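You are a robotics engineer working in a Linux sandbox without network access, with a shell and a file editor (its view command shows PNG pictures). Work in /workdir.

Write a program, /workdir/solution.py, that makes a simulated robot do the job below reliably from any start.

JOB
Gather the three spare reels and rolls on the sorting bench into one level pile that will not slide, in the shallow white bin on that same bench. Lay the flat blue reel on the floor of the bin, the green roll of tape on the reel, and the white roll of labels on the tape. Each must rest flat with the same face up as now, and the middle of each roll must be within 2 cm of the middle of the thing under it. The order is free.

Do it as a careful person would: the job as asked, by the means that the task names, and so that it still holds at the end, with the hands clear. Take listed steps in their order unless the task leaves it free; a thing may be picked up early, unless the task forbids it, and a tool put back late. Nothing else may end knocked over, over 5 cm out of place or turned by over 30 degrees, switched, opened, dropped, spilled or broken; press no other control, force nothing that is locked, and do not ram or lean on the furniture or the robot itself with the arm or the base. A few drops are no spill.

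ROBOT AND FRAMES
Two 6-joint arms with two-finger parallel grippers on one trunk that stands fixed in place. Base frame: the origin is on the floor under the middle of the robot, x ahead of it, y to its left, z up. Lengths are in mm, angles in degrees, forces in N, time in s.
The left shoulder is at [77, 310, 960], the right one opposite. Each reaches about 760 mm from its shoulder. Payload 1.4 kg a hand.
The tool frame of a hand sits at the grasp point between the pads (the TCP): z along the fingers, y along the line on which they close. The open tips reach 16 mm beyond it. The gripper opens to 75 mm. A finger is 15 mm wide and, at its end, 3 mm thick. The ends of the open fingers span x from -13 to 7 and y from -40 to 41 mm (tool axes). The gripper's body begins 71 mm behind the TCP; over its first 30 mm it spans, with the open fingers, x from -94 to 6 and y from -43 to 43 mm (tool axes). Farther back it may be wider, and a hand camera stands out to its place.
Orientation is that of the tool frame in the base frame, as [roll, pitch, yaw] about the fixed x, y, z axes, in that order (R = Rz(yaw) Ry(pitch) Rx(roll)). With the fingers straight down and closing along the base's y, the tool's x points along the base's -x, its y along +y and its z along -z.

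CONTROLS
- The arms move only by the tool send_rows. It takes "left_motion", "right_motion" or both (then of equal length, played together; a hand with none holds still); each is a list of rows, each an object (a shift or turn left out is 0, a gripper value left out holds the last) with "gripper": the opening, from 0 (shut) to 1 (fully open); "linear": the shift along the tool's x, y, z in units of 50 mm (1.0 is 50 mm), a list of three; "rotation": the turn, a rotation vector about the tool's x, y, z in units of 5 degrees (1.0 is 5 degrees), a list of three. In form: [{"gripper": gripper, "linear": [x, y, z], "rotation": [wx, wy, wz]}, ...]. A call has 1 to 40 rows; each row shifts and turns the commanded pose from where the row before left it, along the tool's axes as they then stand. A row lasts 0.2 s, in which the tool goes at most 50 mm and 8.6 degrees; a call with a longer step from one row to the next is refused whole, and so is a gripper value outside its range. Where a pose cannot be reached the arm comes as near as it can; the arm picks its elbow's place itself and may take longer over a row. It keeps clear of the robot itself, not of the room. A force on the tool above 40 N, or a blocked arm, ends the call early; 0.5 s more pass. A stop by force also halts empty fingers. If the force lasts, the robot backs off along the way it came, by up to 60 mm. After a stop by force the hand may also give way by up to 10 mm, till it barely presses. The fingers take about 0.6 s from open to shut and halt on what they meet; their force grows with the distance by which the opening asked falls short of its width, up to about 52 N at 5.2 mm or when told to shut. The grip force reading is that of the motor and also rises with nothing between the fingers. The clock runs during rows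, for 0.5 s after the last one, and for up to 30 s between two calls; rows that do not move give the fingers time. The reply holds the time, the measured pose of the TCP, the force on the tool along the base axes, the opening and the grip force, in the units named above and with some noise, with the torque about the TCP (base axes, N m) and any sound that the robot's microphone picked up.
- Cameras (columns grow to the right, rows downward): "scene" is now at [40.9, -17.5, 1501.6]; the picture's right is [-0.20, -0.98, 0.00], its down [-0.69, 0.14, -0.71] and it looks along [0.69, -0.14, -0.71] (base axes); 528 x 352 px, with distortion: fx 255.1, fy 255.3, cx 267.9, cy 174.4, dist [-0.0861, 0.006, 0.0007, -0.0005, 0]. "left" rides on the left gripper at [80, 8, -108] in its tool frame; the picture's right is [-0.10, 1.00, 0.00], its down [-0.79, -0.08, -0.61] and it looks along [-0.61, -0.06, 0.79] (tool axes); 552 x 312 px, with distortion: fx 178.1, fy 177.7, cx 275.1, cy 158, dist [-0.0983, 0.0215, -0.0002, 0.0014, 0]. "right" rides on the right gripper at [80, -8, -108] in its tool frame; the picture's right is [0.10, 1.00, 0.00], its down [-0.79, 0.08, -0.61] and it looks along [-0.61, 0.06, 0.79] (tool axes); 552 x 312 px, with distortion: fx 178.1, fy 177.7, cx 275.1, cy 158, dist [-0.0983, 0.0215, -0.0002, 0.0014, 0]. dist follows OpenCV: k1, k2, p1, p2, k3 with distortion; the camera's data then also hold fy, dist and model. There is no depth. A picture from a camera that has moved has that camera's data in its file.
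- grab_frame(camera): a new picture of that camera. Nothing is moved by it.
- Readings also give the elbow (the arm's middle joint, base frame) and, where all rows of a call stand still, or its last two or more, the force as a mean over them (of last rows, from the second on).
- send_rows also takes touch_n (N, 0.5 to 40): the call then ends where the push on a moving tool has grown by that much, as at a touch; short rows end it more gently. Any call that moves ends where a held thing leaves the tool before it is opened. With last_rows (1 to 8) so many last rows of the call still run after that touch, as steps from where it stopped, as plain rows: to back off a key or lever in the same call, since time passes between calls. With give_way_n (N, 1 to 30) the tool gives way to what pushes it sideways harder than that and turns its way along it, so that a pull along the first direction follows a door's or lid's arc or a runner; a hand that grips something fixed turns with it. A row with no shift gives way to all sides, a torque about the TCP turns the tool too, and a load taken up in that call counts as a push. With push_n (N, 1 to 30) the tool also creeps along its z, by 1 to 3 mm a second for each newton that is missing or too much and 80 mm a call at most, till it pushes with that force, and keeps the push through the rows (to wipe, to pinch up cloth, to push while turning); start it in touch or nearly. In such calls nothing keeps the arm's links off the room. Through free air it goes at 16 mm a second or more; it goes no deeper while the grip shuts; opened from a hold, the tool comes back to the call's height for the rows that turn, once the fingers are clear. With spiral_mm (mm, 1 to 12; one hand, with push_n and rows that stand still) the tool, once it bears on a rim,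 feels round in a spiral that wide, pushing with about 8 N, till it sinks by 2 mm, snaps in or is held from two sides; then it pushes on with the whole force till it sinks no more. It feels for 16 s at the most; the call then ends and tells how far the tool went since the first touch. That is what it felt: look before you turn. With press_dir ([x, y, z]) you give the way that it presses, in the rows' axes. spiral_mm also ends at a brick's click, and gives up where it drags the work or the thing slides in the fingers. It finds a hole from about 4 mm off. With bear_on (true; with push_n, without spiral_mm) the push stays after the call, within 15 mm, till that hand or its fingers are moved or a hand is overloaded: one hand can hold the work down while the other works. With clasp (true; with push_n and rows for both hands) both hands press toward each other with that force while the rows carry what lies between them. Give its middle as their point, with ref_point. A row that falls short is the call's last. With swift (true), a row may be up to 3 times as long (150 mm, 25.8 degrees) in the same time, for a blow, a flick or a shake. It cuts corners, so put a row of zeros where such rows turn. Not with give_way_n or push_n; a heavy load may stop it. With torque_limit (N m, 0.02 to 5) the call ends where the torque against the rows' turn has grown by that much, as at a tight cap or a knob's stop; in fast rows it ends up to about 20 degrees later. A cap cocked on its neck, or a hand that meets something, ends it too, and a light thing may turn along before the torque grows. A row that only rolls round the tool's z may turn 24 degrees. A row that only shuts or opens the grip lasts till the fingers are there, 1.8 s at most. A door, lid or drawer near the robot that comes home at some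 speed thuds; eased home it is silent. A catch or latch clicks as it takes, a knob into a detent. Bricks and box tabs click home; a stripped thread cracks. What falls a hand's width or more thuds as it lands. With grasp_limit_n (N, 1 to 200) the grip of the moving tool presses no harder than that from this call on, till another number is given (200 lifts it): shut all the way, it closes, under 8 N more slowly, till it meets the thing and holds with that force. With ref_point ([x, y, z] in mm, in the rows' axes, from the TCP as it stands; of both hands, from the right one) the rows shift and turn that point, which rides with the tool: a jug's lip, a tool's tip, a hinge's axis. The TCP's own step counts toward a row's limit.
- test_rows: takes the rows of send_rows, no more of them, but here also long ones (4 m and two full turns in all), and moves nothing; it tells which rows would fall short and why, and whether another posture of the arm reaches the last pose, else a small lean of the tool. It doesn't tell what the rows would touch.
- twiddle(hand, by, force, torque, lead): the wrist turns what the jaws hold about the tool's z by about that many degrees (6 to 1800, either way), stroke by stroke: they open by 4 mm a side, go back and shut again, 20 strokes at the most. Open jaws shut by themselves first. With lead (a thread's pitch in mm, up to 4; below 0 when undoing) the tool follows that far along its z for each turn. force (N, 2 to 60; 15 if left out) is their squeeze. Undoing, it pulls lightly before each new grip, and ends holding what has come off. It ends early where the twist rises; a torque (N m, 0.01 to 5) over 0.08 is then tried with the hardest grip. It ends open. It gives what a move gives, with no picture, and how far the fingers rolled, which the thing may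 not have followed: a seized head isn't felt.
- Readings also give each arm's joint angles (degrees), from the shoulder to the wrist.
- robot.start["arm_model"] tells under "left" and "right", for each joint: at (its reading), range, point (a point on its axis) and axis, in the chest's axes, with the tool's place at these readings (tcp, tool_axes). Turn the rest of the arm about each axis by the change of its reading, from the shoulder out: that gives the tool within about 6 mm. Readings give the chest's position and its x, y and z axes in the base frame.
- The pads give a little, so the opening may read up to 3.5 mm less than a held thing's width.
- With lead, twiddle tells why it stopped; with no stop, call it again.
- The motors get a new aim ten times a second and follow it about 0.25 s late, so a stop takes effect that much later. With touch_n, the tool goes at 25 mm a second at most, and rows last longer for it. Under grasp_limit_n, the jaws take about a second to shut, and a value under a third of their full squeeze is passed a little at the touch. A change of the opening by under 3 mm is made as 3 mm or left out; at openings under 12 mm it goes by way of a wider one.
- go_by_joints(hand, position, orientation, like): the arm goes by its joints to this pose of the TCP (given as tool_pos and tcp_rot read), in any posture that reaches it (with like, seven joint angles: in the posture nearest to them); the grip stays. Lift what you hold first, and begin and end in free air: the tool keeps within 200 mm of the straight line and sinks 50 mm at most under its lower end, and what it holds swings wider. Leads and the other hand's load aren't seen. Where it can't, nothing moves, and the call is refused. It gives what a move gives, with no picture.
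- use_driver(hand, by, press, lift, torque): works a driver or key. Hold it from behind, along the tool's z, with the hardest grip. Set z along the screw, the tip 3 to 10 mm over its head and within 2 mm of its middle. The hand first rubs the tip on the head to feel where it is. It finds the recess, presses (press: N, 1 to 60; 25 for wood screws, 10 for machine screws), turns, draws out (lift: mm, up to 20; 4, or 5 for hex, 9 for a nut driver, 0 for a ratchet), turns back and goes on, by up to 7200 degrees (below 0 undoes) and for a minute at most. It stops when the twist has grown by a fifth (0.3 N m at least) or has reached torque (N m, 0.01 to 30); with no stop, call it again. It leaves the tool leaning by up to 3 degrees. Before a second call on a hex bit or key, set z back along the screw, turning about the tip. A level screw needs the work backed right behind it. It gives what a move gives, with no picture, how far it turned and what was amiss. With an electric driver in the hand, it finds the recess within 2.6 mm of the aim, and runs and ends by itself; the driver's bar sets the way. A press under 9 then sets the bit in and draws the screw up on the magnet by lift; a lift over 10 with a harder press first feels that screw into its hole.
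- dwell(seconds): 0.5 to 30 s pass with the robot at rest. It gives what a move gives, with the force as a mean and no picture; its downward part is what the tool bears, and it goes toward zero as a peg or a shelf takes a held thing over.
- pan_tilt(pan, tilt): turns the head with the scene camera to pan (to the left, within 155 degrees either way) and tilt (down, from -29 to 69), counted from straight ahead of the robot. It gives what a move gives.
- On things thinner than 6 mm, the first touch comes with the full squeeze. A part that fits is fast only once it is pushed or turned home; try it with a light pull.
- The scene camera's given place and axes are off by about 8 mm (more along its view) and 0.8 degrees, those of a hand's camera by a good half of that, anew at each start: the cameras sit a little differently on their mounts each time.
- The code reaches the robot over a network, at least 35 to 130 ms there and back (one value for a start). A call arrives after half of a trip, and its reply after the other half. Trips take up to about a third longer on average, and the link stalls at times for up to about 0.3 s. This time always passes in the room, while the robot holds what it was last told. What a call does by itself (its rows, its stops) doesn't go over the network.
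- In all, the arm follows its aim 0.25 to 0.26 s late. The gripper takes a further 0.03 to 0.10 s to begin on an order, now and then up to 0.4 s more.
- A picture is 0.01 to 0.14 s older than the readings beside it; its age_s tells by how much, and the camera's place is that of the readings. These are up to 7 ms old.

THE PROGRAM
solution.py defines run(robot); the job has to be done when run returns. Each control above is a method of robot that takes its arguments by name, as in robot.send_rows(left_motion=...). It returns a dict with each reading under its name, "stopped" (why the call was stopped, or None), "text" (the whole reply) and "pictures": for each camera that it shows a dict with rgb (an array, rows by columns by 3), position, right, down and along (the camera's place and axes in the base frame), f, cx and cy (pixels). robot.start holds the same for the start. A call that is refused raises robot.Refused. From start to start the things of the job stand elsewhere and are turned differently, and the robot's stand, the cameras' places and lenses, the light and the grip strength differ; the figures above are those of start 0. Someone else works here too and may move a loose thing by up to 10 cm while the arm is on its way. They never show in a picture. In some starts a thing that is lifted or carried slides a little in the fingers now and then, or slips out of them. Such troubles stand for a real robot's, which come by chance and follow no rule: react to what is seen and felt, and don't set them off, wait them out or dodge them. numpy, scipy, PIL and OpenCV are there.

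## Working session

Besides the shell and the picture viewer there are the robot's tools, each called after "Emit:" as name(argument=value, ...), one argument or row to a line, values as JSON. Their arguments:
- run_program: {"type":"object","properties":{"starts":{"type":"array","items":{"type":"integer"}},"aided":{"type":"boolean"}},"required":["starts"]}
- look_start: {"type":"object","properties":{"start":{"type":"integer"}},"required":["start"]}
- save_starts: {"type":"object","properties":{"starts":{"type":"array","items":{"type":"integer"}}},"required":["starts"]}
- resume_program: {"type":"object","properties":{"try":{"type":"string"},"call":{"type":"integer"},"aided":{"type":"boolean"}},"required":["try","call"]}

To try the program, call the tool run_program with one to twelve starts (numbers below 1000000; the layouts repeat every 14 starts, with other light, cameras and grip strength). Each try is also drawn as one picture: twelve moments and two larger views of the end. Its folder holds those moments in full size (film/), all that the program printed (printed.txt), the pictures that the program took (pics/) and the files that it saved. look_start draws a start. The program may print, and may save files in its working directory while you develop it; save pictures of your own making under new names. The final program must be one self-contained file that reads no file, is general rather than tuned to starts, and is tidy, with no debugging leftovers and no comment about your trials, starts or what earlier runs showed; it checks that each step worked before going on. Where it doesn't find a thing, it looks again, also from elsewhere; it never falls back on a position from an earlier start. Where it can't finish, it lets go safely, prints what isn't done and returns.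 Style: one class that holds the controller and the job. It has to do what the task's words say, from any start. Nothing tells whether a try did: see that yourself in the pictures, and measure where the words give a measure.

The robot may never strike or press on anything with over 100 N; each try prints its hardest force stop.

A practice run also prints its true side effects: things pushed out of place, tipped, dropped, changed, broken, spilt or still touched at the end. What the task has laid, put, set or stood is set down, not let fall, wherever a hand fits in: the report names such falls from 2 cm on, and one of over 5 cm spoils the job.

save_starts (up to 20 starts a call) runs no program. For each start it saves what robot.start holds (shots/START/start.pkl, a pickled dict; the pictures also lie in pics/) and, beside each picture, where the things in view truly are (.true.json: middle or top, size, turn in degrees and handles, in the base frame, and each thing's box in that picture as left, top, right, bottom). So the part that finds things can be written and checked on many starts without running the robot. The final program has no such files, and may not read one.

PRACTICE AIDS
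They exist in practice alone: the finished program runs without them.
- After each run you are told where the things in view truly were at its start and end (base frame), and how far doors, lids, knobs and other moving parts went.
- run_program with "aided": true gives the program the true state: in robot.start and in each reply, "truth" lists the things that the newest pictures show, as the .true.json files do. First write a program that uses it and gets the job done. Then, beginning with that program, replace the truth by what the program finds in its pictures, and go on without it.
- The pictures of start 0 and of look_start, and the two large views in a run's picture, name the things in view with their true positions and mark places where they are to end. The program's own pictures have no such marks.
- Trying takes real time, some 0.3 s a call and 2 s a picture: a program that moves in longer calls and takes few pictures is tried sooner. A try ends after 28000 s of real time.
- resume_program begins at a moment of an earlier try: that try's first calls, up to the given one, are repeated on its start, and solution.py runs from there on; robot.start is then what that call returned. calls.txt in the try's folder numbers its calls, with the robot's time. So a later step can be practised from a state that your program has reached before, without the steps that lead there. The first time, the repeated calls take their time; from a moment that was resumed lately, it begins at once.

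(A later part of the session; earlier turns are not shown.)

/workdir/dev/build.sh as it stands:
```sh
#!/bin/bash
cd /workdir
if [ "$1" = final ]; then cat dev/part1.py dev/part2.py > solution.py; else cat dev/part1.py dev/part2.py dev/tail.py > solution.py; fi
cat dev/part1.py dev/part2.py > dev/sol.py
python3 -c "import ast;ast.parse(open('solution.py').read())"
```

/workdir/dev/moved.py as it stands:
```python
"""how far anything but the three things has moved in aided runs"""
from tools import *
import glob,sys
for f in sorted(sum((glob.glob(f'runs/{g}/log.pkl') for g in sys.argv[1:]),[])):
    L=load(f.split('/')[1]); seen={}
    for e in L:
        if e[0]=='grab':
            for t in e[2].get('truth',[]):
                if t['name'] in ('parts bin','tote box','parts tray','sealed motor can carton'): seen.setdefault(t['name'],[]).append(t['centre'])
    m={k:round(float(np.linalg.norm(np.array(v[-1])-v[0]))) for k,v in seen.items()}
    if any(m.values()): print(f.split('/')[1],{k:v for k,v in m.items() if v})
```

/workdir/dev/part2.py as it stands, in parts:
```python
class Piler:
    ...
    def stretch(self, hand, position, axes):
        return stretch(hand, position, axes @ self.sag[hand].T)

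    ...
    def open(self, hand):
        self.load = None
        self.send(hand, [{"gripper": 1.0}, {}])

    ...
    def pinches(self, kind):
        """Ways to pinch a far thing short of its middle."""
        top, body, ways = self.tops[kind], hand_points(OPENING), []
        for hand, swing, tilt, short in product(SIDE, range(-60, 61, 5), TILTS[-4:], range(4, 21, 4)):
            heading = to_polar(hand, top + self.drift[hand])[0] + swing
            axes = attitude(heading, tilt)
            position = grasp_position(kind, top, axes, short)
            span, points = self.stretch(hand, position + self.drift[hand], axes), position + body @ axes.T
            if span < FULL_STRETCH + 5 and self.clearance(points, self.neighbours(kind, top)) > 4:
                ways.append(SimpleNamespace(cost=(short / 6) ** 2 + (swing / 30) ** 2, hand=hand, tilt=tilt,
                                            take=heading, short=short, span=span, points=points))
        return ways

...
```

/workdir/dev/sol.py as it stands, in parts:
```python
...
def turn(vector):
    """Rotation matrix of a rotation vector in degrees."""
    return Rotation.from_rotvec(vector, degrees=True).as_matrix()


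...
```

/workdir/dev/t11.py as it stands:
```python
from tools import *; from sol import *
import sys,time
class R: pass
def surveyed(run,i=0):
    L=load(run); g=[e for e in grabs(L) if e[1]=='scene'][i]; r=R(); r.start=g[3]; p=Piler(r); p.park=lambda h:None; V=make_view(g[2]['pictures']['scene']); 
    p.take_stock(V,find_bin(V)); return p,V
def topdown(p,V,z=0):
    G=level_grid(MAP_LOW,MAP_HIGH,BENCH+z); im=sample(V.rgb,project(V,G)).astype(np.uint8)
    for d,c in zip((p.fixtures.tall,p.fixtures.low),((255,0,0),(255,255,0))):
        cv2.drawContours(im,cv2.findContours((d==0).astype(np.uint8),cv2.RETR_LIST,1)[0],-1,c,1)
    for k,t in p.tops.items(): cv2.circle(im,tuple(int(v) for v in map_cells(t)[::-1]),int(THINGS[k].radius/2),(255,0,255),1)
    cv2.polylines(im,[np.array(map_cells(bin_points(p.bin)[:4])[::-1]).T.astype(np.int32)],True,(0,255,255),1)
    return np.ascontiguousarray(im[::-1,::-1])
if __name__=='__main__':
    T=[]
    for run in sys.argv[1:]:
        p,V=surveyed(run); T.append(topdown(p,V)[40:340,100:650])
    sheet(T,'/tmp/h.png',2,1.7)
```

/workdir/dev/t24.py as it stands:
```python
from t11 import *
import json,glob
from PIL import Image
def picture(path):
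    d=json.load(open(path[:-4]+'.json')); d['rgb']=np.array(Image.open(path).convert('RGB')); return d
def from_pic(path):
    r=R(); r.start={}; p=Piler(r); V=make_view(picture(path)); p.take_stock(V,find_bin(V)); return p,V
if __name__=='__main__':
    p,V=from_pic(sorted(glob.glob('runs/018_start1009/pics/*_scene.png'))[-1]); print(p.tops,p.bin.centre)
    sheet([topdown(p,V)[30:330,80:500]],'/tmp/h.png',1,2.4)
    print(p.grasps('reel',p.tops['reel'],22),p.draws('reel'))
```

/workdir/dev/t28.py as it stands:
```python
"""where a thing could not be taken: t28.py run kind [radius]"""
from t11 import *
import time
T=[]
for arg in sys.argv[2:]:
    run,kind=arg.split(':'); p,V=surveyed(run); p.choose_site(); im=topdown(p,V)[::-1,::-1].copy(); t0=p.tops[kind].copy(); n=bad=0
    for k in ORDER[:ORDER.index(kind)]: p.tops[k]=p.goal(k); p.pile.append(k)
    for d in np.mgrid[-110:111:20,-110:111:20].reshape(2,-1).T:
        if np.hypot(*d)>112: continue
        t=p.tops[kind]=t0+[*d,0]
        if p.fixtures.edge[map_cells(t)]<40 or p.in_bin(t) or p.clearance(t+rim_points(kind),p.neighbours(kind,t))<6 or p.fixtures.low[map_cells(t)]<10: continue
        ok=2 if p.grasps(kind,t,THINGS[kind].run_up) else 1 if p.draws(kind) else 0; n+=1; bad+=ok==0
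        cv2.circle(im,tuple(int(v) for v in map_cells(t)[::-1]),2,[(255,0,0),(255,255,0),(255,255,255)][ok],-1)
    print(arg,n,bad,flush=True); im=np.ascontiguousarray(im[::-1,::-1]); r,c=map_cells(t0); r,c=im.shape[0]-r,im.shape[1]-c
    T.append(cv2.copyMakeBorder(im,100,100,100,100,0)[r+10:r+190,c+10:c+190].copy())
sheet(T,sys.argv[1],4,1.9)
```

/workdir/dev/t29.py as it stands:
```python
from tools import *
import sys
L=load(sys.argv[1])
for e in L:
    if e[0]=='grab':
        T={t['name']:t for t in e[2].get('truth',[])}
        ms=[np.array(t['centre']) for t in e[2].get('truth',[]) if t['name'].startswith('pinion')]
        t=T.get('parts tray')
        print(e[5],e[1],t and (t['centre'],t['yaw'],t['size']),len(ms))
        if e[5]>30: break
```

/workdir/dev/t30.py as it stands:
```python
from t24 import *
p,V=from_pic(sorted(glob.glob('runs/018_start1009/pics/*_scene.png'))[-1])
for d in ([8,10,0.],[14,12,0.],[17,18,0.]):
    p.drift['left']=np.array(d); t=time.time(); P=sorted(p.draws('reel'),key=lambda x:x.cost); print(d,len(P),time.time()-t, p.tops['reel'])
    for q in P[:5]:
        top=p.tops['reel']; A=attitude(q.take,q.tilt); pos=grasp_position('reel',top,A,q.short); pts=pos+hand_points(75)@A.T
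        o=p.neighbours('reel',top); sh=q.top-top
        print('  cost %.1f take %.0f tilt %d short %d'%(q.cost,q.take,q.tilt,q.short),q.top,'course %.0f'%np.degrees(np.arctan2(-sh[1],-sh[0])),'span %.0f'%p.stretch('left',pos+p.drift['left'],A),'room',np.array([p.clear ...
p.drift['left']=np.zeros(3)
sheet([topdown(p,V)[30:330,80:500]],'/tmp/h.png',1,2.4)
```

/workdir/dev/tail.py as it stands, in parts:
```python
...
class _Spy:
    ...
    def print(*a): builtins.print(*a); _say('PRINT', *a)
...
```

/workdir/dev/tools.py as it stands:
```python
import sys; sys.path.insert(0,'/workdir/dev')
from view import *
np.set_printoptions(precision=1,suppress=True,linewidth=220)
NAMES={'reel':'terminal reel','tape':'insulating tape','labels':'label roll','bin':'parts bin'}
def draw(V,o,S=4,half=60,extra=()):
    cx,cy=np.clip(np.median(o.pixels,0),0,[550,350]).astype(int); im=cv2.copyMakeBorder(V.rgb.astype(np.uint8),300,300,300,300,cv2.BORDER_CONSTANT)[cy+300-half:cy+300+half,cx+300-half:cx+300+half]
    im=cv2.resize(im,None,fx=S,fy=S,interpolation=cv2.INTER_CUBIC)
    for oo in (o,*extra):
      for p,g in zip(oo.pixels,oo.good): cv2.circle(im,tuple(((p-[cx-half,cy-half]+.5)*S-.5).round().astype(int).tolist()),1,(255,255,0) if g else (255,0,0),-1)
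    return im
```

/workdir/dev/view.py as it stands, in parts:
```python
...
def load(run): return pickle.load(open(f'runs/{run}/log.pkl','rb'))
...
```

```bash
cd /workdir; head -90 runs/020_start1009/trace.txt | cut -c1-190; python3 dev/moved.py '020_*'
```

```text
recover
  park left
  park right
survey
  #2 PIC 1 scene reel[715. 266. 831.] t0 tape[480. 179. 829.] t0 labels[ 637. -314.  842.] t0 bin[510. -44. 845.] t0
  fit bin q1.00 [504.3 -51.1 867. ] moved [ 2.3 -1.1 -3. ] n [0.1 0.1]
  fit reel q0.62 [706.8 255.9 841.9] moved [ 0.2  0.  -0.1] n [0.2 0. ]
  fit tape q0.62 [473.1 171.3 839.1] moved [-0.1 -0.   0. ] n [-0.1 -0. ]
  fit labels q1.00 [ 629.3 -320.4  864.7] moved [ 0.2 -0.1 -0.2] n [ 0.1 -0. ]
  fit labels q0.43 [726.  -87.5 865. ] moved [-0.1 -0.1 -0. ] n [ 0. -0.]
choose_site
approach reel
  plan reel
    => {cost=15.6 hand=left tilt=55 take=36.1 short=12 top=[661.8 178.  842. ]}
  park right
  look_from_above left reel [706.8 255.9 842. ] 36.1 55
    travel left [654.4 217.7 966.4] R(h36 t55.0 r0.0)
      rise left 1039.7
      #3 t62.8 l 25 rows -> [648.  216.2 973.8] F [-6.2  2.1 -1.6] gap 74.9 0.0 
    #4 PIC 2 left reel[715. 266. 831.] t0 tape[480. 179. 829.] t0 labels[ 637. -314.  842.] t0 bin[510. -44. 845.] t0
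    fit 74.9 q0.78 [ 6.5 -1.7 -4.1] moved [ 0.5  0.3 -4.1] n [0. 0.]
    sight left view reel [706.8 255.9 842. ] 45.0
      near reel q0.78 [715.6 272.5 827.9] n [ 3.  -0.1]
      => [723.2 272.4 831.6]
    => (view, [723.2 272.4 831.6])
  plan reel
    => {cost=25.3 hand=left tilt=55 take=32.6 short=20 top=[661.8 178.  842. ]}
  => ({cost=25.3 hand=left tilt=55 take=32.6 short=20 top=[661.8 178.  842. ]}, [723.2 272.4 831.6])
draw reel {cost=25.3 hand=left tilt=55 take=32.6 short=20 top=[661.8 178.  842. ]} [723.2 272.4 831.6]
  pick reel {cost=25.3 hand=left tilt=55 take=32.6 short=20 top=[661.8 178.  842. ]} [723.2 272.4 831.6]
    travel left [696.3 255.2 881. ] R(h33 t55.0 r0.0)
      rise left 973.8
      #5 t65.9 l 5 rows -> [686.8 257.7 882.4] F [-5.6  1.   0.3] gap 74.9 0.0 
    #6 PIC 3 left reel[715. 266. 831.] t0 tape[480. 179. 829.] t0 labels[ 637. -314.  842.] t0 bin[510. -44. 845.] t0
    sight left view reel [723.2 272.4 831.6] 25.0
      near reel q0.59 [724.4 270.5 831.4] n [-0.1 -0.1]
      => [724.3 270.4 831.3]
    settle left [697.5 253.2 860.6] R(h33 t55.0 r0.0) (6, 2.5, 8)
      #7 t67.2 l 3 rows -> [695.4 253.7 857.7] F [-7.4  1.8 -0.2] gap 74.9 0.1 
    track left reel [724.3 270.4 831.3]
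      #8 PIC 4 left reel[715. 266. 831.] t0 tape[480. 179. 829.] t0 labels[ 637. -314.  842.] t0 bin[510. -44. 845.] t0
      fit reel q0.59 [724.3 269.  831.9] moved [-0.  -1.4  0.6] n [-1.1 -0.5]
      => [723.8 268.8 831.2]
    settle left [697.  251.7 835.6] R(h33 t55.0 r0.0) (5, 1.0, 3)
      #9 t68.4 l 3 rows -> [702.5 251.2 842.7] F [0.3 0.4 2.2] gap 74.9 0.0 
      #10 t69.4 l 2 rows -> [697.7 251.4 833.7] F [ 2.2 -0.3  1.8] gap 74.9 0.1 
    track left reel [723.8 268.8 831.2]
      #11 PIC 5 left reel[715. 266. 831.] t0 tape[480. 179. 829.] t0 labels[ 637. -314.  842.] t0 bin[510. -44. 845.] t0
      fit reel q0.41 [723.1 268.4 831.4] moved [-0.7 -0.4  0.1] n [0.4 0.5]
      => [723.8 268.8 831.2]
    settle left [698.7 252.7 835.6] R(h33 t55.0 r0.0) (3.5, 1.5, 3)
      #12 t70.4 l 2 rows -> [697.4 252.1 831.7] F [ 0.   0.2 -0.3] gap 74.9 0.0 
      #13 t71.3 l 2 rows -> [697.9 252.8 833.5] F [-6.3  2.   0.4] gap 74.9 0.1 
    track left reel [723.8 268.8 831.2]
      #14 PIC 6 left reel[715. 266. 831.] t0 tape[480. 179. 829.] t0 labels[ 637. -314.  842.] t0 bin[510. -44. 845.] t0
      fit reel q0.50 [723.3 268.5 831.4] moved [-0.5 -0.3  0.2] n [0.8 0.6]
      => [723.3 268.6 831.9]
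    #15 t75.8 l 2 rows -> [698.1 253.2 833.8] F [-5.1  1.   0. ] gap 0.0 8.5 
    !! RuntimeError('the fingers did not close on the blue reel')
  !! RuntimeError('the fingers did not close on the blue reel')
PRINT Trouble: the fingers did not close on the blue reel.
recover
  #16 t77.5 l 2 rows -> [698.7 253.2 834.4] F [-1.4  0.1  0.5] gap 74.5 0.0 
  park left
    rise left 1010.0
      #17 t80.3 l 11 rows -> [645.  259.2 993. ] F [-2.7  2.3 -2.2] gap 74.5 0.1 
      #18 t81.2 l 2 rows -> [ 642.4  256.5 1012.1] F [ 0.3  0.  -2.2] gap 74.5 0.1 
    #19 t86.2 l 22 rows -> [ 150.4  553.7 1037. ] F [1.5 1.8 1. ] gap 74.5 0.1 
  park right
survey
  #21 PIC 7 scene reel[736. 279. 831.] t0 tape[480. 179. 829.] t0 labels[ 637. -314.  842.] t0 bin[510. -44. 845.] t0
  fit bin q1.00 [504.2 -51.  867. ] moved [ 2.2 -1.  -3. ] n [0.1 0.1]
  fit reel q0.61 [727.9 268.  841.8] moved [ 0.1 -0.  -0.1] n [0.2 0.2]
  fit tape q0.64 [473.2 171.2 839.1] moved [-0. -0.  0.] n [-0.1 -0. ]
  fit labels q1.00 [ 629.3 -320.4  864.7] moved [ 0.2 -0.1 -0.2] n [ 0.1 -0. ]
  fit labels q0.44 [726.  -87.3 864.9] moved [-0.1  0.1 -0. ] n [ 0. -0.]
choose_site
approach reel
  plan reel
  park right
  look_from_above left reel [744.3 284.4 831.6] -2.7 45
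    travel left [690.9 287.  940.4] R(h-3 t45.0 r0.0)
      rise left 1037.0
      #22 t94.5 l 23 rows -> [660.9 279.3 944.9] F [-6.5 -0.2 -2. ] gap 74.5 0.0 
    #23 PIC 8 left reel[736. 279. 831.] t0 tape[480. 179. 829.] t0 labels[ 637. -314.  842.] t0 bin[510. -44. 845.] t0
    fit 74.5 q0.96 [ 6.7 -2.3 -2.6] moved [ 0.7 -0.3  1.4] n [0. 0.]
    sight left view reel [744.3 284.4 831.6] 45.0
      near reel q0.79 [739.2 277.2 828.3] n [2.4 2.1]
      => [744.1 281.4 831.8]
    => (view, [744.1 281.4 831.8])
```

```bash
cd /workdir; for f in runs/*/trace.txt; do awk -v f=$f '/^draw /{match($0,/tilt=[0-9]+/);t=substr($0,RSTART,RLENGTH);match($0,/short=[0-9.]+/);s=substr($0,RSTART,RLENGTH);d=1;n=0} d&&/rows ->/&&!/gap 7[45]/&&n<2{match($0,/gap [0-9.]+ [0-9.]+/);g=g" "substr($0,RSTART,RLENGTH);n++} d&&(/^[a-z]/&&!/^draw/||/PRINT/){print f,t,s,g,($0~/PRINT/?$0:"");d=0;g=""}' $f; done; grep -n "short" dev/part2_v5.py | head -20
```

```text
runs/010_start1/trace.txt tilt=55 short=12  gap 67.7 21.0 gap 67.7 20.8 
runs/010_start15/trace.txt tilt=55 short=8  gap 67.1 26.7 gap 67.1 26.4 
runs/012_start29/trace.txt tilt=55 short=8  gap 68.9 21.4 gap 68.8 21.0 
runs/019_start1009/trace.txt tilt=55 short=20  PRINT Trouble: the blue reel has moved.
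runs/019_start1009/trace.txt tilt=55 short=16  gap 67.6 20.7 gap 67.6 20.8 
runs/020_start1009/trace.txt tilt=55 short=20  gap 0.0 8.5 PRINT Trouble: the fingers did not close on the blue reel.
344:        """Ways to pinch a far thing short of its middle and draw it over the bench to where it can be lifted."""
353:            for tilt, short in product(TILTS[-3:], range(4, 21, 4)):
355:                position = grasp_position(kind, top, axes, short)
359:                    ways.append(((swing / 30) ** 2 + (short / 6) ** 2 + strain(room, span), tilt, short))
361:                cost, tilt, short = min(ways)
363:                                             tilt=tilt, take=heading, short=short, top=end))
370:                                    take=source[key][1], short=0, put=target[key][1], top=top, last=not further)
414:        """Come down short of a thing, slide the fingers forward round it and close them."""
416:            return grasp_position(kind, top, axes, plan.short) + offset
419:        back = -max(THINGS[kind].run_up - plan.short, 0) * ahead(plan.take)
528:            (self.draw if plan.short else self.carry)(kind, plan, top)
```

```bash
cd /workdir; python3 - <<'E'
s=open('dev/part2.py').read()
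s=s.replace("TILTS[-4:], range(4, 21, 4)):","TILTS[-4:], range(3, 16, 3)):").replace("cost=(short / 6) ** 2 + (swing / 30) ** 2, hand","cost=(short / 5) ** 2 + (swing / 30) ** 2, hand")
open('dev/part2.py','w').write(s)
E
dev/build.sh; python3 dev/t30.py
```

```text
[8, 10, 0.0] 47 1.4931776523590088 [707.  255.9 842. ]
  cost 18.3 take 37 tilt 55 short 12 [662.  177.9 842. ] course 60 span 495 room [ 6.  12.8 21.2 30.4 42.  33.6 22.8]
  cost 19.3 take 37 tilt 55 short 12 [674.5 199.6 842. ] course 60 span 495 room [ 6.  11.4 16.8 21.6 28.4 37.2 40.8]
  cost 21.1 take 37 tilt 55 short 15 [662.  177.9 842. ] course 60 span 493 room [ 7.2 12.8 21.6 31.6 43.2 32.4 21.6]
  cost 21.7 take 37 tilt 55 short 12 [690.1 193.1 842. ] course 75 span 495 room [ 6.  13.2 19.6 29.  36.4 40.2 30.7]
  cost 22.1 take 37 tilt 55 short 15 [674.5 199.6 842. ] course 60 span 493 room [ 7.2 10.  17.  22.  30.  38.8 39.6]
[14, 12, 0.0] 13 1.4772050380706787 [707.  255.9 842. ]
  cost 22.1 take 37 tilt 55 short 12 [662.  177.9 842. ] course 60 span 501 room [ 6.  11.6 21.2 30.4 42.  33.1 22.3]
  cost 22.5 take 37 tilt 55 short 12 [690.1 193.1 842. ] course 75 span 501 room [ 6.  13.2 19.6 29.  36.4 39.7 30.2]
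  cost 23.0 take 37 tilt 55 short 15 [662.  177.9 842. ] course 60 span 499 room [ 7.2 12.8 21.6 31.6 42.7 31.9 21.1]
  cost 24.5 take 37 tilt 55 short 15 [690.1 193.1 842. ] course 75 span 499 room [ 7.2 14.  21.2 29.8 37.2 38.5 29. ]
  cost 24.9 take 37 tilt 55 short 15 [643.3 192.2 842. ] course 45 span 499 room [ 7.2 10.4 15.2 24.  31.3 33.5 36.1]
[17, 18, 0.0] 21 1.4849989414215088 [707.  255.9 842. ]
  cost 20.7 take 38 tilt 55 short 9 [662.  177.9 842. ] course 60 span 505 room [ 6.  12.9 20.9 29.2 41.2 32.8 22. ]
  cost 21.7 take 38 tilt 55 short 12 [662.  177.9 842. ] course 60 span 503 room [ 7.2 13.2 21.2 30.  42.4 31.6 20.8]
  cost 22.2 take 38 tilt 55 short 15 [662.  177.9 842. ] course 60 span 502 room [ 7.2 14.8 21.6 31.6 41.2 30.4 19.6]
  cost 23.7 take 38 tilt 55 short 9 [643.3 192.2 842. ] course 45 span 505 room [ 6.  10.  14.  20.8 30.  35.6 36.9]
  cost 24.2 take 38 tilt 55 short 9 [690.1 193.1 842. ] course 75 span 505 room [ 6.  12.  20.1 28.7 35.6 39.4 30. ]
```

Emit:
resume_program(
  try="018_start1009",
  call=39,
  aided=true,
)

```text
start 1009: the program ran to its end; ended at 261 s after 154 calls; force stops 0; side effects: none; picture: runs/021_start1009/film.png
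truly, at the start (base frame, mm): terminal reel middle [739.0, 194.0, 831.0], turned 111.0 degrees; parts bin middle [510.0, -44.0, 845.0], turned 14.0 degrees; insulating tape middle [480.0, 179.0, 829.0], turned 87.0 degrees; label roll middle [637.0, -314.0, 842.0], turned -129.0 degrees; pinion motor middle [492.0, 493.0, 841.0], turned 64.0 degrees; pinion motor middle [488.0, 446.0, 841.0], turned 158.0 degrees; pinion motor middle [492.0, 402.0, 841.0], turned 57.0 degrees; pinion motor middle [493.0, 354.0, 841.0], turned 27.0 degrees; pinion motor middle [539.0, 490.0, 841.0], turned -58.0 degrees; pinion motor middle [538.0, 446.0, 841.0], turned 46.0 degrees; pinion motor middle [488.0, 309.0, 841.0], turned 166.0 degrees; pinion motor middle [536.0, 401.0, 841.0], turned 131.0 degrees; pinion motor middle [537.0, 355.0, 841.0], turned 96.0 degrees; parts tray middle [560.0, 400.0, 828.0], turned -90.0 degrees; pinion motor middle [582.0, 491.0, 841.0], turned -145.0 degrees; pinion motor middle [583.0, 448.0, 841.0], turned 117.0 degrees
truly, at the end (base frame, mm): terminal reel middle [508.0, -41.0, 835.0], turned -4.0 degrees; parts bin middle [510.0, -44.0, 845.0], turned 14.0 degrees; insulating tape middle [507.0, -42.0, 855.0], turned 66.0 degrees; label roll middle [504.0, -41.0, 887.0], turned -98.0 degrees; pinion motor middle [490.0, 499.0, 841.0], turned 61.0 degrees; pinion motor middle [484.0, 453.0, 841.0], turned 155.0 degrees; pinion motor middle [486.0, 408.0, 841.0], turned 54.0 degrees
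Trouble: the blue reel has moved.
Trouble: the fingers did not close on the blue reel.
Trouble: the blue reel cannot be brought to its place.
The pile is in the white bin.
time 260.8 pics 39 calls 154
```

```bash
cd /workdir; python3 dev/moved.py '021_*'; python3 dev/t29.py 021_start1009 | awk '{print}' | uniq -f2 | head; awk '/^carry/{exit} {print}' runs/021_start1009/trace.txt | grep -v "fit \(bin\|tape\|labels\)" | cut -c1-175 | sed 's/tape\[480.*//' | head -210
```

```text
021_start1009 {'parts tray': 8}
1 scene None 3
2 left ([560.0, 400.0, 828.0], -90.0, [238.0, 192.0, 16.0]) 11
7 scene None 3
8 left ([553.0, 403.0, 828.0], -93.0, [238.0, 192.0, 16.0]) 11
15 scene None 5
16 left ([553.0, 403.0, 828.0], -93.0, [238.0, 192.0, 16.0]) 11
17 scene None 5
18 left ([553.0, 403.0, 828.0], -93.0, [238.0, 192.0, 16.0]) 11
23 left ([553.0, 403.0, 828.0], -93.0, [238.0, 192.0, 16.0]) 10
24 left None 11
recover
  park left
  park right
survey
  #2 PIC 1 scene reel[715. 266. 831.] t0 
  fit reel q0.62 [706.8 255.9 841.9] moved [ 0.2  0.  -0.1] n [0.2 0. ]
choose_site
approach reel
  plan reel
    => {cost=17.0 hand=left tilt=55 take=41.1 short=6 top=[661.8 178.  842. ]}
  park right
  look_from_above left reel [706.8 255.9 842. ] 41.1 55
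    travel left [657.9 213.3 966.4] R(h41 t55.0 r0.0)
      rise left 1039.7
      #3 t63.6 l 26 rows -> [637.4 212.9 976.9] F [-3.7  1.4 -0.5] gap 74.9 0.0 
    #4 PIC 2 left reel[715. 266. 831.] t0 
    fit 74.9 q0.79 [ 6.3 -1.7 -3.7] moved [0.3 0.3 0.3] n [0. 0.]
    sight left view reel [706.8 255.9 842. ] 45.0
      near reel q0.76 [715.  273.6 829. ] n [3. 0.]
      => [722.5 273.6 833.2]
    => (view, [722.5 273.6 833.2])
  plan reel
    => {cost=29.0 hand=left tilt=55 take=37.7 short=15 top=[661.8 178.  842. ]}
  => ({cost=29.0 hand=left tilt=55 take=37.7 short=15 top=[661.8 178.  842. ]}, [722.5 273.6 833.2])
draw reel {cost=29.0 hand=left tilt=55 take=37.7 short=15 top=[661.8 178.  842. ]} [722.5 273.6 833.2]
  pick reel {cost=29.0 hand=left tilt=55 take=37.7 short=15 top=[661.8 178.  842. ]} [722.5 273.6 833.2]
    travel left [697.4 254.2 882.6] R(h38 t55.0 r0.0)
      rise left 976.9
      #5 t66.9 l 5 rows -> [676.  259.  884.7] F [-0.7 -0.1  1.3] gap 74.9 0.0 
    #6 PIC 3 left reel[715. 266. 831.] t0 
    sight left view reel [722.5 273.6 833.2] 25.0
      near reel q0.62 [723.4 271.  832.1] n [-0.1 -0.2]
      => [723.3 270.8 832. ]
    settle left [698.1 251.4 861.3] R(h38 t55.0 r0.0) (6, 2.5, 8)
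      #7 t68.4 l 4 rows -> [697.7 250.8 853. ] F [ 9.2 -2.   0.6] gap 74.9 0.1 
      #8 t69.5 l 2 rows -> [693.7 251.4 844.3] F [-5.5  1.8 -1.9] gap 74.9 0.0 
      #9 t70.7 l 3 rows -> [699.8 251.5 864.3] F [-3.   0.  -0.9] gap 74.9 0.0 
    track left reel [723.3 270.8 832. ]
      #10 PIC 4 left reel[715. 266. 831.] t0 
      fit reel q0.61 [726.4 269.5 833.7] moved [ 3.1 -1.3  1.7] n [-0.1  0.2]
      => [726.3 269.6 833.6]
    settle left [701.2 250.1 838. ] R(h38 t55.0 r0.0) (5, 1.0, 3)
      #11 t72.0 l 3 rows -> [706.4 249.7 857.4] F [ 5.8 -1.7  1.7] gap 74.9 0.1 
      #12 t73.1 l 3 rows -> [697.1 252.3 831.2] F [-9.9  2.4 -0.3] gap 74.9 0.2 
      #13 t74.1 l 2 rows -> [702.7 249.8 837.5] F [ 7.1 -1.7  0.4] gap 74.9 0.0 
      #14 t75.0 l 2 rows -> [698.5 250.6 830.3] F [ 0.8 -0.2 -1.8] gap 74.9 0.1 
      #15 t76.0 l 2 rows -> [701.1 249.7 835.8] F [ 4.  -0.5 -1.6] gap 74.9 0.0 
    track left reel [726.3 269.6 833.6]
      #16 PIC 5 left reel[715. 266. 831.] t0 
      fit reel q0.42 [726.4 267.7 833.4] moved [ 0.  -2.  -0.3] n [0.8 0.8]
      => [726.3 269.6 833.6]
    settle left [706.7 254.4 838. ] R(h38 t55.0 r0.0) (3.5, 1.5, 3)
      #17 t77.0 l 2 rows -> [707.  251.5 846.8] F [ 7.3 -2.   0.3] gap 74.9 0.0 
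      #18 t78.0 l 2 rows -> [705.3 254.7 831.2] F [ 7.2 -1.5 -1.9] gap 74.9 0.1 
      #19 t78.9 l 2 rows -> [713.3 252.8 851. ] F [-1.5  0.1 -0.3] gap 74.9 0.1 
      #20 t79.9 l 2 rows -> [702.1 254.8 827.1] F [ 2.9 -1.5 -0.8] gap 74.9 0.0 
      #21 t80.8 l 2 rows -> [718.  251.4 860.5] F [ 3.5 -1.9  0.6] gap 74.9 0.0 
    track left reel [726.3 269.6 833.6]
      #22 PIC 6 left reel[715. 267. 831.] t0 
      fit reel q0.08 [727.  269.7 841.3] moved [0.6 0.1 7.6] n [-0.3 -0. ]
      !! RuntimeError('the blue reel has moved')
    !! RuntimeError('the blue reel has moved')
  !! RuntimeError('the blue reel has moved')
PRINT Trouble: the blue reel has moved.
recover
  park left
    rise left 1010.0
      #23 t83.5 l 10 rows -> [647.  261.6 977.6] F [-4.5  2.7 -4.5] gap 74.9 0.0 
      #24 t84.7 l 3 rows -> [ 652.5  255.8 1021.7] F [ 0.7 -0.4 -0.9] gap 74.9 0.1 
    #25 t89.8 l 23 rows -> [ 148.   552.9 1042.2] F [1.5 2.5 1.9] gap 74.9 0.0 
  park right
survey
  #27 PIC 7 scene reel[711. 270. 831.] t0 
  fit reel q0.62 [703.4 260.1 841.8] moved [ 0.2  0.1 -0.1] n [0.2 0.1]
choose_site
approach reel
  plan reel
    => {cost=22.8 hand=left tilt=55 take=38.1 short=9 top=[658.4 182.2 842. ]}
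  park right
  look_from_above left reel [719.1 277.9 833.2] 38.1 55
    travel left [668.1 237.9 957.6] R(h38 t55.0 r0.0)
      rise left 1042.1
      #28 t99.3 l 25 rows -> [651.6 236.5 967. ] F [ 2.1 -0.7  1.9] gap 74.9 0.1 
    #29 PIC 8 left reel[711. 270. 831.] t0 
    fit 74.9 q0.81 [ 6.7 -1.7 -3.3] moved [-1.3  0.3  4.7] n [0. 0.]
    sight left view reel [719.1 277.9 833.2] 45.0
      near reel q0.76 [718.1 275.2 832. ] n [0.6 0.4]
      => [719.4 276.  832.9]
    => (view, [719.4 276.  832.9])
  plan reel
    => {cost=26.0 hand=left tilt=55 take=37.9 short=12 top=[658.4 182.2 842. ]}
  => ({cost=26.0 hand=left tilt=55 take=37.9 short=12 top=[658.4 182.2 842. ]}, [719.4 276.  832.9])
draw reel {cost=26.0 hand=left tilt=55 take=37.9 short=12 top=[658.4 182.2 842. ]} [719.4 276.  832.9]
  pick reel {cost=26.0 hand=left tilt=55 take=37.9 short=12 top=[658.4 182.2 842. ]} [719.4 276.  832.9]
    travel left [694.2 256.5 882.3] R(h38 t55.0 r0.0)
      rise left 967.0
      #30 t102.5 l 4 rows -> [671.7 259.5 886.5] F [-2.4  0.2  2.3] gap 74.9 0.0 
    #31 PIC 9 left reel[711. 270. 831.] t0 
    sight left view reel [719.4 276.  832.9] 25.0
      near reel q0.60 [718.9 275.8 833. ] n [ 0.  -0.1]
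      => [718.9 275.8 833. ]
    settle left [693.8 256.2 862.4] R(h38 t55.0 r0.0) (6, 2.5, 8)
      #32 t104.0 l 4 rows -> [693.9 253.5 864.2] F [ 5.2 -2.1  2.5] gap 74.9 0.0 
    track left reel [718.9 275.8 833. ]
      #33 PIC 10 left reel[711. 270. 831.] t0 
      fit reel q0.58 [719.4 274.8 832.7] moved [ 0.5 -1.  -0.3] n [-0.3 -0.2]
      => [719.2 274.7 832.6]
    settle left [694.1 255.1 836.9] R(h38 t55.0 r0.0) (5, 1.0, 3)
      #34 t105.2 l 3 rows -> [691.8 256.2 837. ] F [-2.9  0.4  1.7] gap 74.9 0.1 
      #35 t106.2 l 2 rows -> [692.6 255.5 830.4] F [-3.9  0.8  0.5] gap 74.9 0.1 
      #36 t107.2 l 2 rows -> [693.1 255.9 830.3] F [-0.8  0.1 -0.2] gap 74.9 0.0 
      #37 t108.1 l 2 rows -> [694.2 255.  833.4] F [-3.8  0.8 -0.7] gap 74.9 0.0 
      #38 t109.1 l 2 rows -> [694.2 255.4 833.7] F [ 2.7 -0.7 -0.9] gap 74.9 0.1 
    track left reel [719.2 274.7 832.6]
      #39 PIC 11 left reel[711. 270. 831.] t0 
      fit reel q0.47 [718.6 273.2 834.3] moved [-0.6 -1.5  1.7] n [-0.1  0.3]
      => [718.6 273.2 834.4]
    settle left [693.5 253.7 838.7] R(h38 t55.0 r0.0) (5, 1.0, 3)
      #40 t110.1 l 2 rows -> [693.  255.3 835.6] F [ 6.7 -2.8 -1. ] gap 74.9 0.0 
      #41 t111.1 l 2 rows -> [693.6 253.7 839.1] F [10.9 -1.7 -2. ] gap 74.9 0.1 
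    track left reel [718.6 273.2 834.4]
      #42 PIC 12 left reel[711. 270. 831.] t0 
      fit reel q0.48 [719.  272.7 834.3] moved [ 0.4 -0.5 -0. ] n [ 0.4 -0.6]
      => [719.  272.7 834.3]
    settle left [701.8 259.3 838.7] R(h38 t55.0 r0.0) (3.5, 1.5, 3)
      #43 t112.1 l 2 rows -> [703.5 254.5 851.5] F [ 6.3 -2.1  0.2] gap 74.9 0.1 
      #44 t113.1 l 2 rows -> [701.  259.6 836. ] F [ 0.  -0.5  0. ] gap 74.9 0.0 
    track left reel [719.  272.7 834.3]
      #45 PIC 13 left reel[711. 270. 831.] t0 
      fit reel q0.61 [726.4 275.6 832.2] moved [ 7.4  2.9 -2.1] n [0.1 0.7]
      => [726.4 275.7 832.4]
    settle left [709.2 262.2 836.8] R(h38 t55.0 r0.0) (3.5, 1.5, 3)
      #46 t114.1 l 2 rows -> [704.3 263.6 827.2] F [ 2.7 -0.5  0.3] gap 74.9 0.1 
      #47 t115.2 l 2 rows -> [710.9 262.3 839.1] F [ 6.5 -0.8 -2.6] gap 74.9 0.0 
    track left reel [726.4 275.7 832.4]
      #48 PIC 14 left reel[715. 269. 831.] t0 
      fit reel q0.21 [727.4 274.5 835.6] moved [ 1.  -1.2  3.1] n [ 0.5 -0.2]
      => [726.4 275.7 832.4]
    #49 t119.6 l 2 rows -> [711.9 262.8 842.1] F [ 1.3 -0.4  0. ] gap 0.0 8.0 
    !! RuntimeError('the fingers did not close on the blue reel')
  !! RuntimeError('the fingers did not close on the blue reel')
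PRINT Trouble: the fingers did not close on the blue reel.
recover
  #50 t121.3 l 2 rows -> [709.8 263.2 840. ] F [-3.3 -0.3 -0.7] gap 74.5 0.1 
  park left
    rise left 1010.0
      #51 t124.1 l 11 rows -> [631.1 270.4 993.7] F [-2.9  1.6 -4.4] gap 74.5 0.0 
      #52 t125.1 l 2 rows -> [ 629.2  267.8 1017.5] F [-5.3  1.3 -4.2] gap 74.5 0.2 
    #53 t130.2 l 23 rows -> [ 153.9  551.9 1038.8] F [1.6 2.4 1.7] gap 74.5 0.0 
  park right
survey
  #55 PIC 15 scene reel[735. 291. 831.] t0 
  fit reel q0.53 [726.3 279.5 841.9] moved [ 0.2  0.  -0.1] n [0.2 0.2]
choose_site
approach reel
  plan reel
    => {cost=39.2 hand=left tilt=55 take=14.6 short=0 put=-81.1 top=[504.3 -51.  845. ] last=True}
  park right
  look_from_above left reel [742.3 295.4 832.9] 14.6 55
    travel left [679.6 279.  957.3] R(h15 t55.0 r0.0)
      rise left 1038.8
      #56 t138.0 l 24 rows -> [673.3 275.3 959.7] F [-5.4  1.1 -1.2] gap 74.5 0.1 
    #57 PIC 16 left reel[735. 291. 831.] t0 
    fit 74.5 q0.79 [ 6.5 -1.8 -2.7] moved [ 0.5  0.2 -2.7] n [0. 0.]
    sight left view reel [742.3 295.4 832.9] 45.0
      near reel q0.80 [742.8 290.1 828.3] n [0.9 1.7]
      => [744.9 293.9 830. ]
    => (view, [744.9 293.9 830. ])
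  plan reel
  !! RuntimeError('the blue reel cannot be brought to its place')
PRINT Trouble: the blue reel cannot be brought to its place.
recover
  park left
    rise left 1010.0
      #58 t140.9 l 4 rows -> [667.7 275.6 993.1] F [ 2.  -0.5 -2.2] gap 74.5 0.0 
      #59 t141.9 l 2 rows -> [ 665.2  275.9 1016.3] F [ 8.2 -1.2  2.1] gap 74.5 0.1 
    #60 t146.9 l 22 rows -> [ 156.4  554.7 1041.8] F [1.6 1.2 1.3] gap 74.5 0.1 
  park right
survey
  #62 PIC 17 scene reel[735. 291. 831.] t0 
  fit reel q0.53 [726.5 279.5 841.9] moved [ 0.2  0.1 -0.1] n [0.1 0.2]
choose_site
approach reel
  plan reel
  park right
  look_from_above left reel [745.1 293.9 830. ] -1.8 45
    travel left [691.6 295.6 938.7] R(h-2 t45.0 r0.0)
      rise left 1041.8
      #63 t155.5 l 23 rows -> [651.4 288.2 944.3] F [-6.9  0.8 -1.4] gap 74.5 0.0 
    #64 PIC 18 left reel[735. 291. 831.] t0 
    fit 74.5 q0.99 [ 6.4 -2.4 -3.2] moved [ 0.4 -0.4  0.8] n [0. 0.]
    sight left view reel [745.1 293.9 830. ] 45.0
      near reel q0.81 [741.2 291.8 831.1] n [0.5 1.1]
      => [742.1 293.9 831.9]
    => (view, [742.1 293.9 831.9])
  plan reel
    => {cost=41.2 hand=left tilt=55 take=14.5 short=0 put=-81.2 top=[504.2 -51.  845. ] last=True}
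  => ({cost=41.2 hand=left tilt=55 take=14.5 short=0 put=-81.2 top=[504.2 -51.  845. ] last=True}, [742.1 293.9 831.9])
```

```bash
cd /workdir; cat dev/joints.py; cat > dev/t32.py <<'E'
from t11 import *
L=[e for e in load(sys.argv[1]) if e[0] not in ('fit','near')]
a,b=int(sys.argv[2]),int(sys.argv[3]); prev=None
for i,e in enumerate(L[:b],1):
    if e[0]!='send_rows': continue
    h='left' if 'left_motion' in e[1] else 'right'; r=e[2]
    if prev and i>=a:
        P=np.array(prev[h+'_tool_pos']); A=Rotation.from_euler('xyz',prev[h+'_tcp_rot'],degrees=True).as_matrix()
        for row in e[1][h+'_motion']:
            P=P+A@(50*np.array(row.get('linear',[0,0,0.]))); A=A@turn(5*np.array(row.get('rotation',[0,0,0.])))
        P2=np.array(r[h+'_tool_pos']); A2=Rotation.from_euler('xyz',r[h+'_tcp_rot'],degrees=True).as_matrix()
        print(i,len(e[1][h+'_motion']),'cmd',P,'span %.0f'%stretch(h,P,A),'err',P2-P,'rot',Rotation.from_matrix(A.T@A2).as_rotvec(degrees=True),'span %.0f'%stretch(h,P2,A2),'q',np.array(r[h+'_joint angles']), 'dt %.2f'%(r['time']-prev['time']))
    prev=r
E
python3 dev/t32.py 021_start1009 5 49
```

```text
from tools import *; from sol import *
import sys
L=load(sys.argv[1]); a,b=int(sys.argv[2]),int(sys.argv[3]); n=0
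for e in L:
    if e[0] in('fit','near'): continue
    n+=1
    if a<=n<=b and e[0]=='send_rows':
        h='left' if 'left_motion' in e[1] else 'right'; r=e[2]; R=Rotation.from_euler('xyz',r[h+'_tcp_rot'],degrees=True).as_matrix(); P=np.array(r[h+'_tool_pos'])
        print(n,P,'tilt %.1f span %.0f'%(np.degrees(np.arccos(-R[2,2])),stretch(h,P,R)),np.array(r[h+'_joint angles'])[[0,1,3,4,5,6]],'cmd',R@np.sum([x.get('linear',[0,0,0]) for x in e[1][h+'_motion']],0)*50)
5 5 cmd [677.4 255.6 882.6] span 495 err [-1.4  3.4  2.1] rot [-0.8 -0.7 -0.4] span 493 q [ 11.8  59.7   0.   48.1  32.5 129.3  34.6] dt 3.30
7 4 cmd [698.1 251.4 861.3] span 511 err [-0.4 -0.6 -8.3] rot [-0.1  0.6  0.6] span 511 q [ 11.9  72.6   0.   29.4  38.9 128.3  34. ] dt 1.50
8 2 cmd [698.1 251.4 861.3] span 511 err [ -4.4   0.  -17. ] rot [-0.6  1.1  1.2] span 509 q [ 12.   71.7   0.   32.8  37.3 128.3  34. ] dt 1.10
9 3 cmd [698.1 251.4 861.3] span 511 err [1.7 0.1 3. ] rot [ 0.5 -0.5 -0.4] span 509 q [ 11.8  70.1   0.   32.5  36.7 128.3  34. ] dt 1.20
11 3 cmd [701.2 250.1 838. ] span 510 err [ 5.2 -0.4 19.4] rot [ 0.7 -1.  -1. ] span 512 q [ 11.9  73.3   0.   28.1  37.2 128.4  34.4] dt 1.30
12 3 cmd [701.2 250.1 838. ] span 510 err [-4.1  2.2 -6.8] rot [-0.1  0.3  0.3] span 506 q [ 11.8  71.6   0.   36.6  32.5 128.3  34.3] dt 1.10
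13 2 cmd [701.2 250.1 838. ] span 510 err [ 1.5 -0.3 -0.5] rot [0.  0.1 0.1] span 511 q [ 11.9  74.5   0.   29.4  36.4 128.3  34.3] dt 1.00
14 2 cmd [701.2 250.1 838. ] span 510 err [-2.7  0.5 -7.7] rot [-0.3  0.6  0.5] span 509 q [ 11.9  73.3   0.   33.2  34.5 128.3  34.4] dt 0.90
15 2 cmd [701.2 250.1 838. ] span 510 err [-0.1 -0.4 -2.2] rot [-0.3  0.2  0.2] span 511 q [ 12.   74.3   0.   30.1  36.3 128.6  34.5] dt 1.00
17 2 cmd [706.7 254.4 838. ] span 514 err [ 0.3 -2.9  8.8] rot [ 0.3 -0.7 -0.5] span 513 q [ 11.7  74.7   0.   27.6  36.8 128.5  34.1] dt 1.00
18 2 cmd [706.7 254.4 838. ] span 514 err [-1.4  0.3 -6.8] rot [-0.6  0.4  0.6] span 515 q [ 11.5  79.    0.   21.6  40.2 128.4  33.8] dt 1.00
19 2 cmd [706.7 254.4 838. ] span 514 err [ 6.6 -1.6 13. ] rot [ 1.  -1.4 -1.4] span 514 q [ 11.4  76.7   0.   23.1  37.8 128.   33.9] dt 0.90
20 2 cmd [706.7 254.4 838. ] span 514 err [ -4.6   0.4 -10.9] rot [-0.7  1.5  1.4] span 515 q [ 11.4  80.1   0.   19.5  42.4 127.8  33.8] dt 1.00
21 2 cmd [706.7 254.4 838. ] span 514 err [11.3 -3.  22.5] rot [ 2.3 -2.9 -3.1] span 512 q [ 11.4  73.1   0.   29.2  32.8 127.6  34. ] dt 0.90
23 10 cmd [ 650.2  256.4 1010. ] span 496 err [ -3.2   5.2 -32.4] rot [-2.7  3.8  3.5] span 500 q [ 11.9  51.    0.   42.2  48.1 128.1  34.6] dt 2.70
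24 3 cmd [ 650.2  256.4 1010. ] span 496 err [ 2.3 -0.6 11.7] rot [ 0.8 -0.9 -0.9] span 498 q [ 12.4  46.    0.   44.5  43.7 128.3  34.9] dt 1.20
25 23 cmd [ 152.3  553.7 1040. ] span 389 err [-4.3 -0.8  2.2] rot [ 0.2 -0.5 -0.4] span 388 q [-70.1  -6.8   0.   96.4  71.9  90.9  -1.1] dt 5.10
28 25 cmd [648.2 239.9 957.7] span 496 err [ 3.4 -3.4  9.3] rot [ 0.9 -0.1 -0.4] span 500 q [ 14.3  52.6   0.   42.2  46.4 129.5  37.1] dt 9.50
30 4 cmd [674.3 257.8 882.3] span 493 err [-2.6  1.7  4.2] rot [-0.5 -0.8 -0.5] span 490 q [ 11.7  58.    0.   50.6  31.8 128.9  35. ] dt 3.20
32 4 cmd [693.8 256.2 862.4] span 507 err [ 0.1 -2.7  1.8] rot [ 0.1 -0.  -0.2] span 508 q [ 11.6  68.9   0.   34.3  37.5 127.9  34.7] dt 1.50
34 3 cmd [694.1 255.1 836.9] span 503 err [-2.3  1.1  0.1] rot [0.3 0.2 0.4] span 500 q [ 11.5  68.    0.   42.2  30.2 127.8  33.9] dt 1.20
35 2 cmd [694.1 255.1 836.9] span 503 err [-1.5  0.4 -6.5] rot [-0.2  0.7  0.5] span 504 q [ 11.5  70.    0.   39.4  31.9 127.8  34.4] dt 1.00
36 2 cmd [694.1 255.1 836.9] span 503 err [-1.   0.8 -6.6] rot [-0.3  0.2  0.2] span 502 q [ 11.5  69.8   0.   40.2  30.9 128.3  34.4] dt 1.00
37 2 cmd [694.1 255.1 836.9] span 503 err [ 0.1 -0.1 -3.5] rot [-0.2  0.2  0.3] span 504 q [ 11.6  70.2   0.   38.6  32.  128.3  34.3] dt 0.90
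38 2 cmd [694.1 255.1 836.9] span 503 err [ 0.1  0.3 -3.2] rot [-0.1  0.1  0.1] span 503 q [ 11.5  69.7   0.   39.6  31.2 128.2  34.4] dt 1.00
40 2 cmd [693.5 253.7 838.7] span 503 err [-0.5  1.6 -3.1] rot [-0.2 -0.   0.3] span 502 q [ 11.6  69.    0.   40.6  31.  128.1  34.4] dt 1.00
41 2 cmd [693.5 253.7 838.7] span 503 err [0.1 0.  0.4] rot [0.1 0.2 0. ] span 503 q [ 11.6  69.    0.   39.7  31.9 127.8  34.7] dt 1.00
43 2 cmd [701.8 259.3 838.7] span 511 err [ 1.7 -4.8 12.8] rot [ 0.7 -0.4 -0.9] span 512 q [ 11.4  73.2   0.   29.   37.5 127.8  34.3] dt 1.00
44 2 cmd [701.8 259.3 838.7] span 511 err [-0.8  0.3 -2.7] rot [-0.2  0.1  0.1] span 510 q [ 11.1  73.8   0.   30.9  36.  128.2  33.8] dt 1.00
46 2 cmd [709.2 262.2 836.8] span inf err [-4.9  1.4 -9.6] rot [-1.   0.5  0.8] span 516 q [ 10.6  81.    0.   17.9  42.8 127.7  33.6] dt 1.00
47 2 cmd [709.2 262.2 836.8] span inf err [1.7 0.1 2.3] rot [ 0.5 -0.7 -0.5] span 515 q [ 10.4  79.4   0.   19.2  40.7 127.   33.5] dt 1.10
49 2 cmd [710.9 262.3 839.1] span 515 err [1.  0.5 3. ] rot [ 0.3 -0.1 -0.4] span 515 q [ 10.3  78.4   0.   20.8  39.8 126.6  33.5] dt 4.40
```

```bash
cd /workdir; cp dev/part2.py dev/part2_v7.py; python3 - <<'E'
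import sys; sys.path.insert(0,'dev')
from tools import *
L=load('021_start1009')
for e in L:
    if e[0]=='grab' and e[5]==2:
        for t in e[2]['truth']: print(t['name'],t['centre'],t['size'])
E
grep -n "fixtures\.\|TALL\|\bLOW\b" dev/part1.py dev/part2.py dev/mc.py dev/t28.py | cut -c1-170; cat dev/mc.py
```

```text
terminal reel [715.0, 266.0, 831.0] [70.0, 68.0, 22.0]
parts bin [510.0, -44.0, 845.0] [200.0, 140.0, 50.0]
insulating tape [480.0, 179.0, 829.0] [62.0, 62.0, 19.0]
label roll [637.0, -314.0, 842.0] [60.0, 58.0, 45.0]
pinion motor [628.0, 306.0, 841.0] [29.0, 25.0, 37.0]
pinion motor [582.0, 307.0, 841.0] [29.0, 25.0, 37.0]
pinion motor [539.0, 308.0, 841.0] [29.0, 25.0, 37.0]
pinion motor [631.0, 353.0, 841.0] [29.0, 25.0, 37.0]
pinion motor [583.0, 353.0, 841.0] [29.0, 25.0, 37.0]
pinion motor [537.0, 355.0, 841.0] [29.0, 25.0, 37.0]
pinion motor [488.0, 309.0, 841.0] [29.0, 25.0, 37.0]
pinion motor [627.0, 398.0, 841.0] [29.0, 25.0, 37.0]
pinion motor [584.0, 401.0, 841.0] [29.0, 25.0, 37.0]
pinion motor [493.0, 354.0, 841.0] [29.0, 25.0, 37.0]
parts tray [560.0, 400.0, 828.0] [238.0, 192.0, 16.0]
pinion motor [536.0, 401.0, 841.0] [29.0, 25.0, 37.0]
dev/part1.py:17:TALL, LOW = 135.0, 45.0  # the heights of the boxes and of the other fixtures on the bench
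dev/part2.py:264:                self.fixtures.low = map_fixtures(self.overview).low
dev/part2.py:282:        solids = [(self.fixtures.tall[cells], BENCH + TALL), (self.fixtures.low[cells], BENCH + LOW),
dev/part2.py:342:        return [top for top in grid if self.fixtures.edge[map_cells(top)] > 70 and not self.in_bin(top)
dev/part2.py:365:            if self.fixtures.edge[map_cells(end)] < 50 or not pinches:
dev/mc.py:17:                ok=p.fixtures.low[map_cells(edge)].min()>10 and p.fixtures.tall[map_cells(edge)].min()>10 and p.fixtures.edge[map_cells(edge)].min()>10 and a
dev/mc.py:20:                ok=p.fixtures.edge[map_cells(t)]>45 and not p.in_bin(t) and p.clearance(t+rim_points(what),p.neighbours(what,t))>10
dev/t28.py:11:        if p.fixtures.edge[map_cells(t)]<40 or p.in_bin(t) or p.clearance(t+rim_points(kind),p.neighbours(kind,t))<6 or p.fixtures.low[map_cells(t)]<10: con
from t11 import *
import copy,glob,collections
rng=np.random.default_rng(int(sys.argv[1])); N=int(sys.argv[2])
runs={}
for d in sorted(glob.glob('runs/01[0-36]_*')):
    runs[int(d.split('start')[1])%14]=d.split('/')[1]
for lay,run in sorted(runs.items()):
    p0,V=surveyed(run); out=[]
    for n in range(N):
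        p=copy.copy(p0); p.tops={k:v.copy() for k,v in p0.tops.items()}; p.pile=[]; p.bin=copy.copy(p0.bin)
        what=rng.choice(['reel','tape','labels','bin'])
        for _ in range(200):
            d=rng.uniform(50,100)*ahead(rng.uniform(0,360))
            if what=='bin':
                p.bin.centre=p0.bin.centre+d
                edge=np.vstack([p.bin.centre+bin_corners(BIN.half*[a,b],-45)@p.bin.axes.T for a in (0,.5,1) for b in (0,.5,1)])
                ok=p.fixtures.low[map_cells(edge)].min()>10 and p.fixtures.tall[map_cells(edge)].min()>10 and p.fixtures.edge[map_cells(edge)].min()>10 and all(beyond_rim(p.bin,t)>45 for t in p.tops.values())
            else:
                t=p.tops[what]=p0.tops[what]+d
                ok=p.fixtures.edge[map_cells(t)]>45 and not p.in_bin(t) and p.clearance(t+rim_points(what),p.neighbours(what,t))>10
            if ok: break
        else: continue
        pos=(p.bin.centre if what=='bin' else p.tops[what]).copy(); worst=0; err=None
        for step in range(10):
            if not p.missing(): break
            k=p.missing()[0]
            if not p.pile: p.choose_site()
            try: pl=p.plan(k)
            except RuntimeError: err='no plan '+k; break
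            worst=max(worst,pl.cost); p.tops[k]=pl.top
            if getattr(pl,'last',False): p.pile.append(k)
        else: err='loops'
        out.append((err,worst))
        if err: print('  ',lay,what,pos[:2],'orig',(p0.bin.centre if what=='bin' else p0.tops[what])[:2],err,flush=True)
    print(lay,'n',len(out),'fail',sum(e is not None for e,_ in out),'worst',sorted(round(w) for _,w in out)[-3:],flush=True)
```

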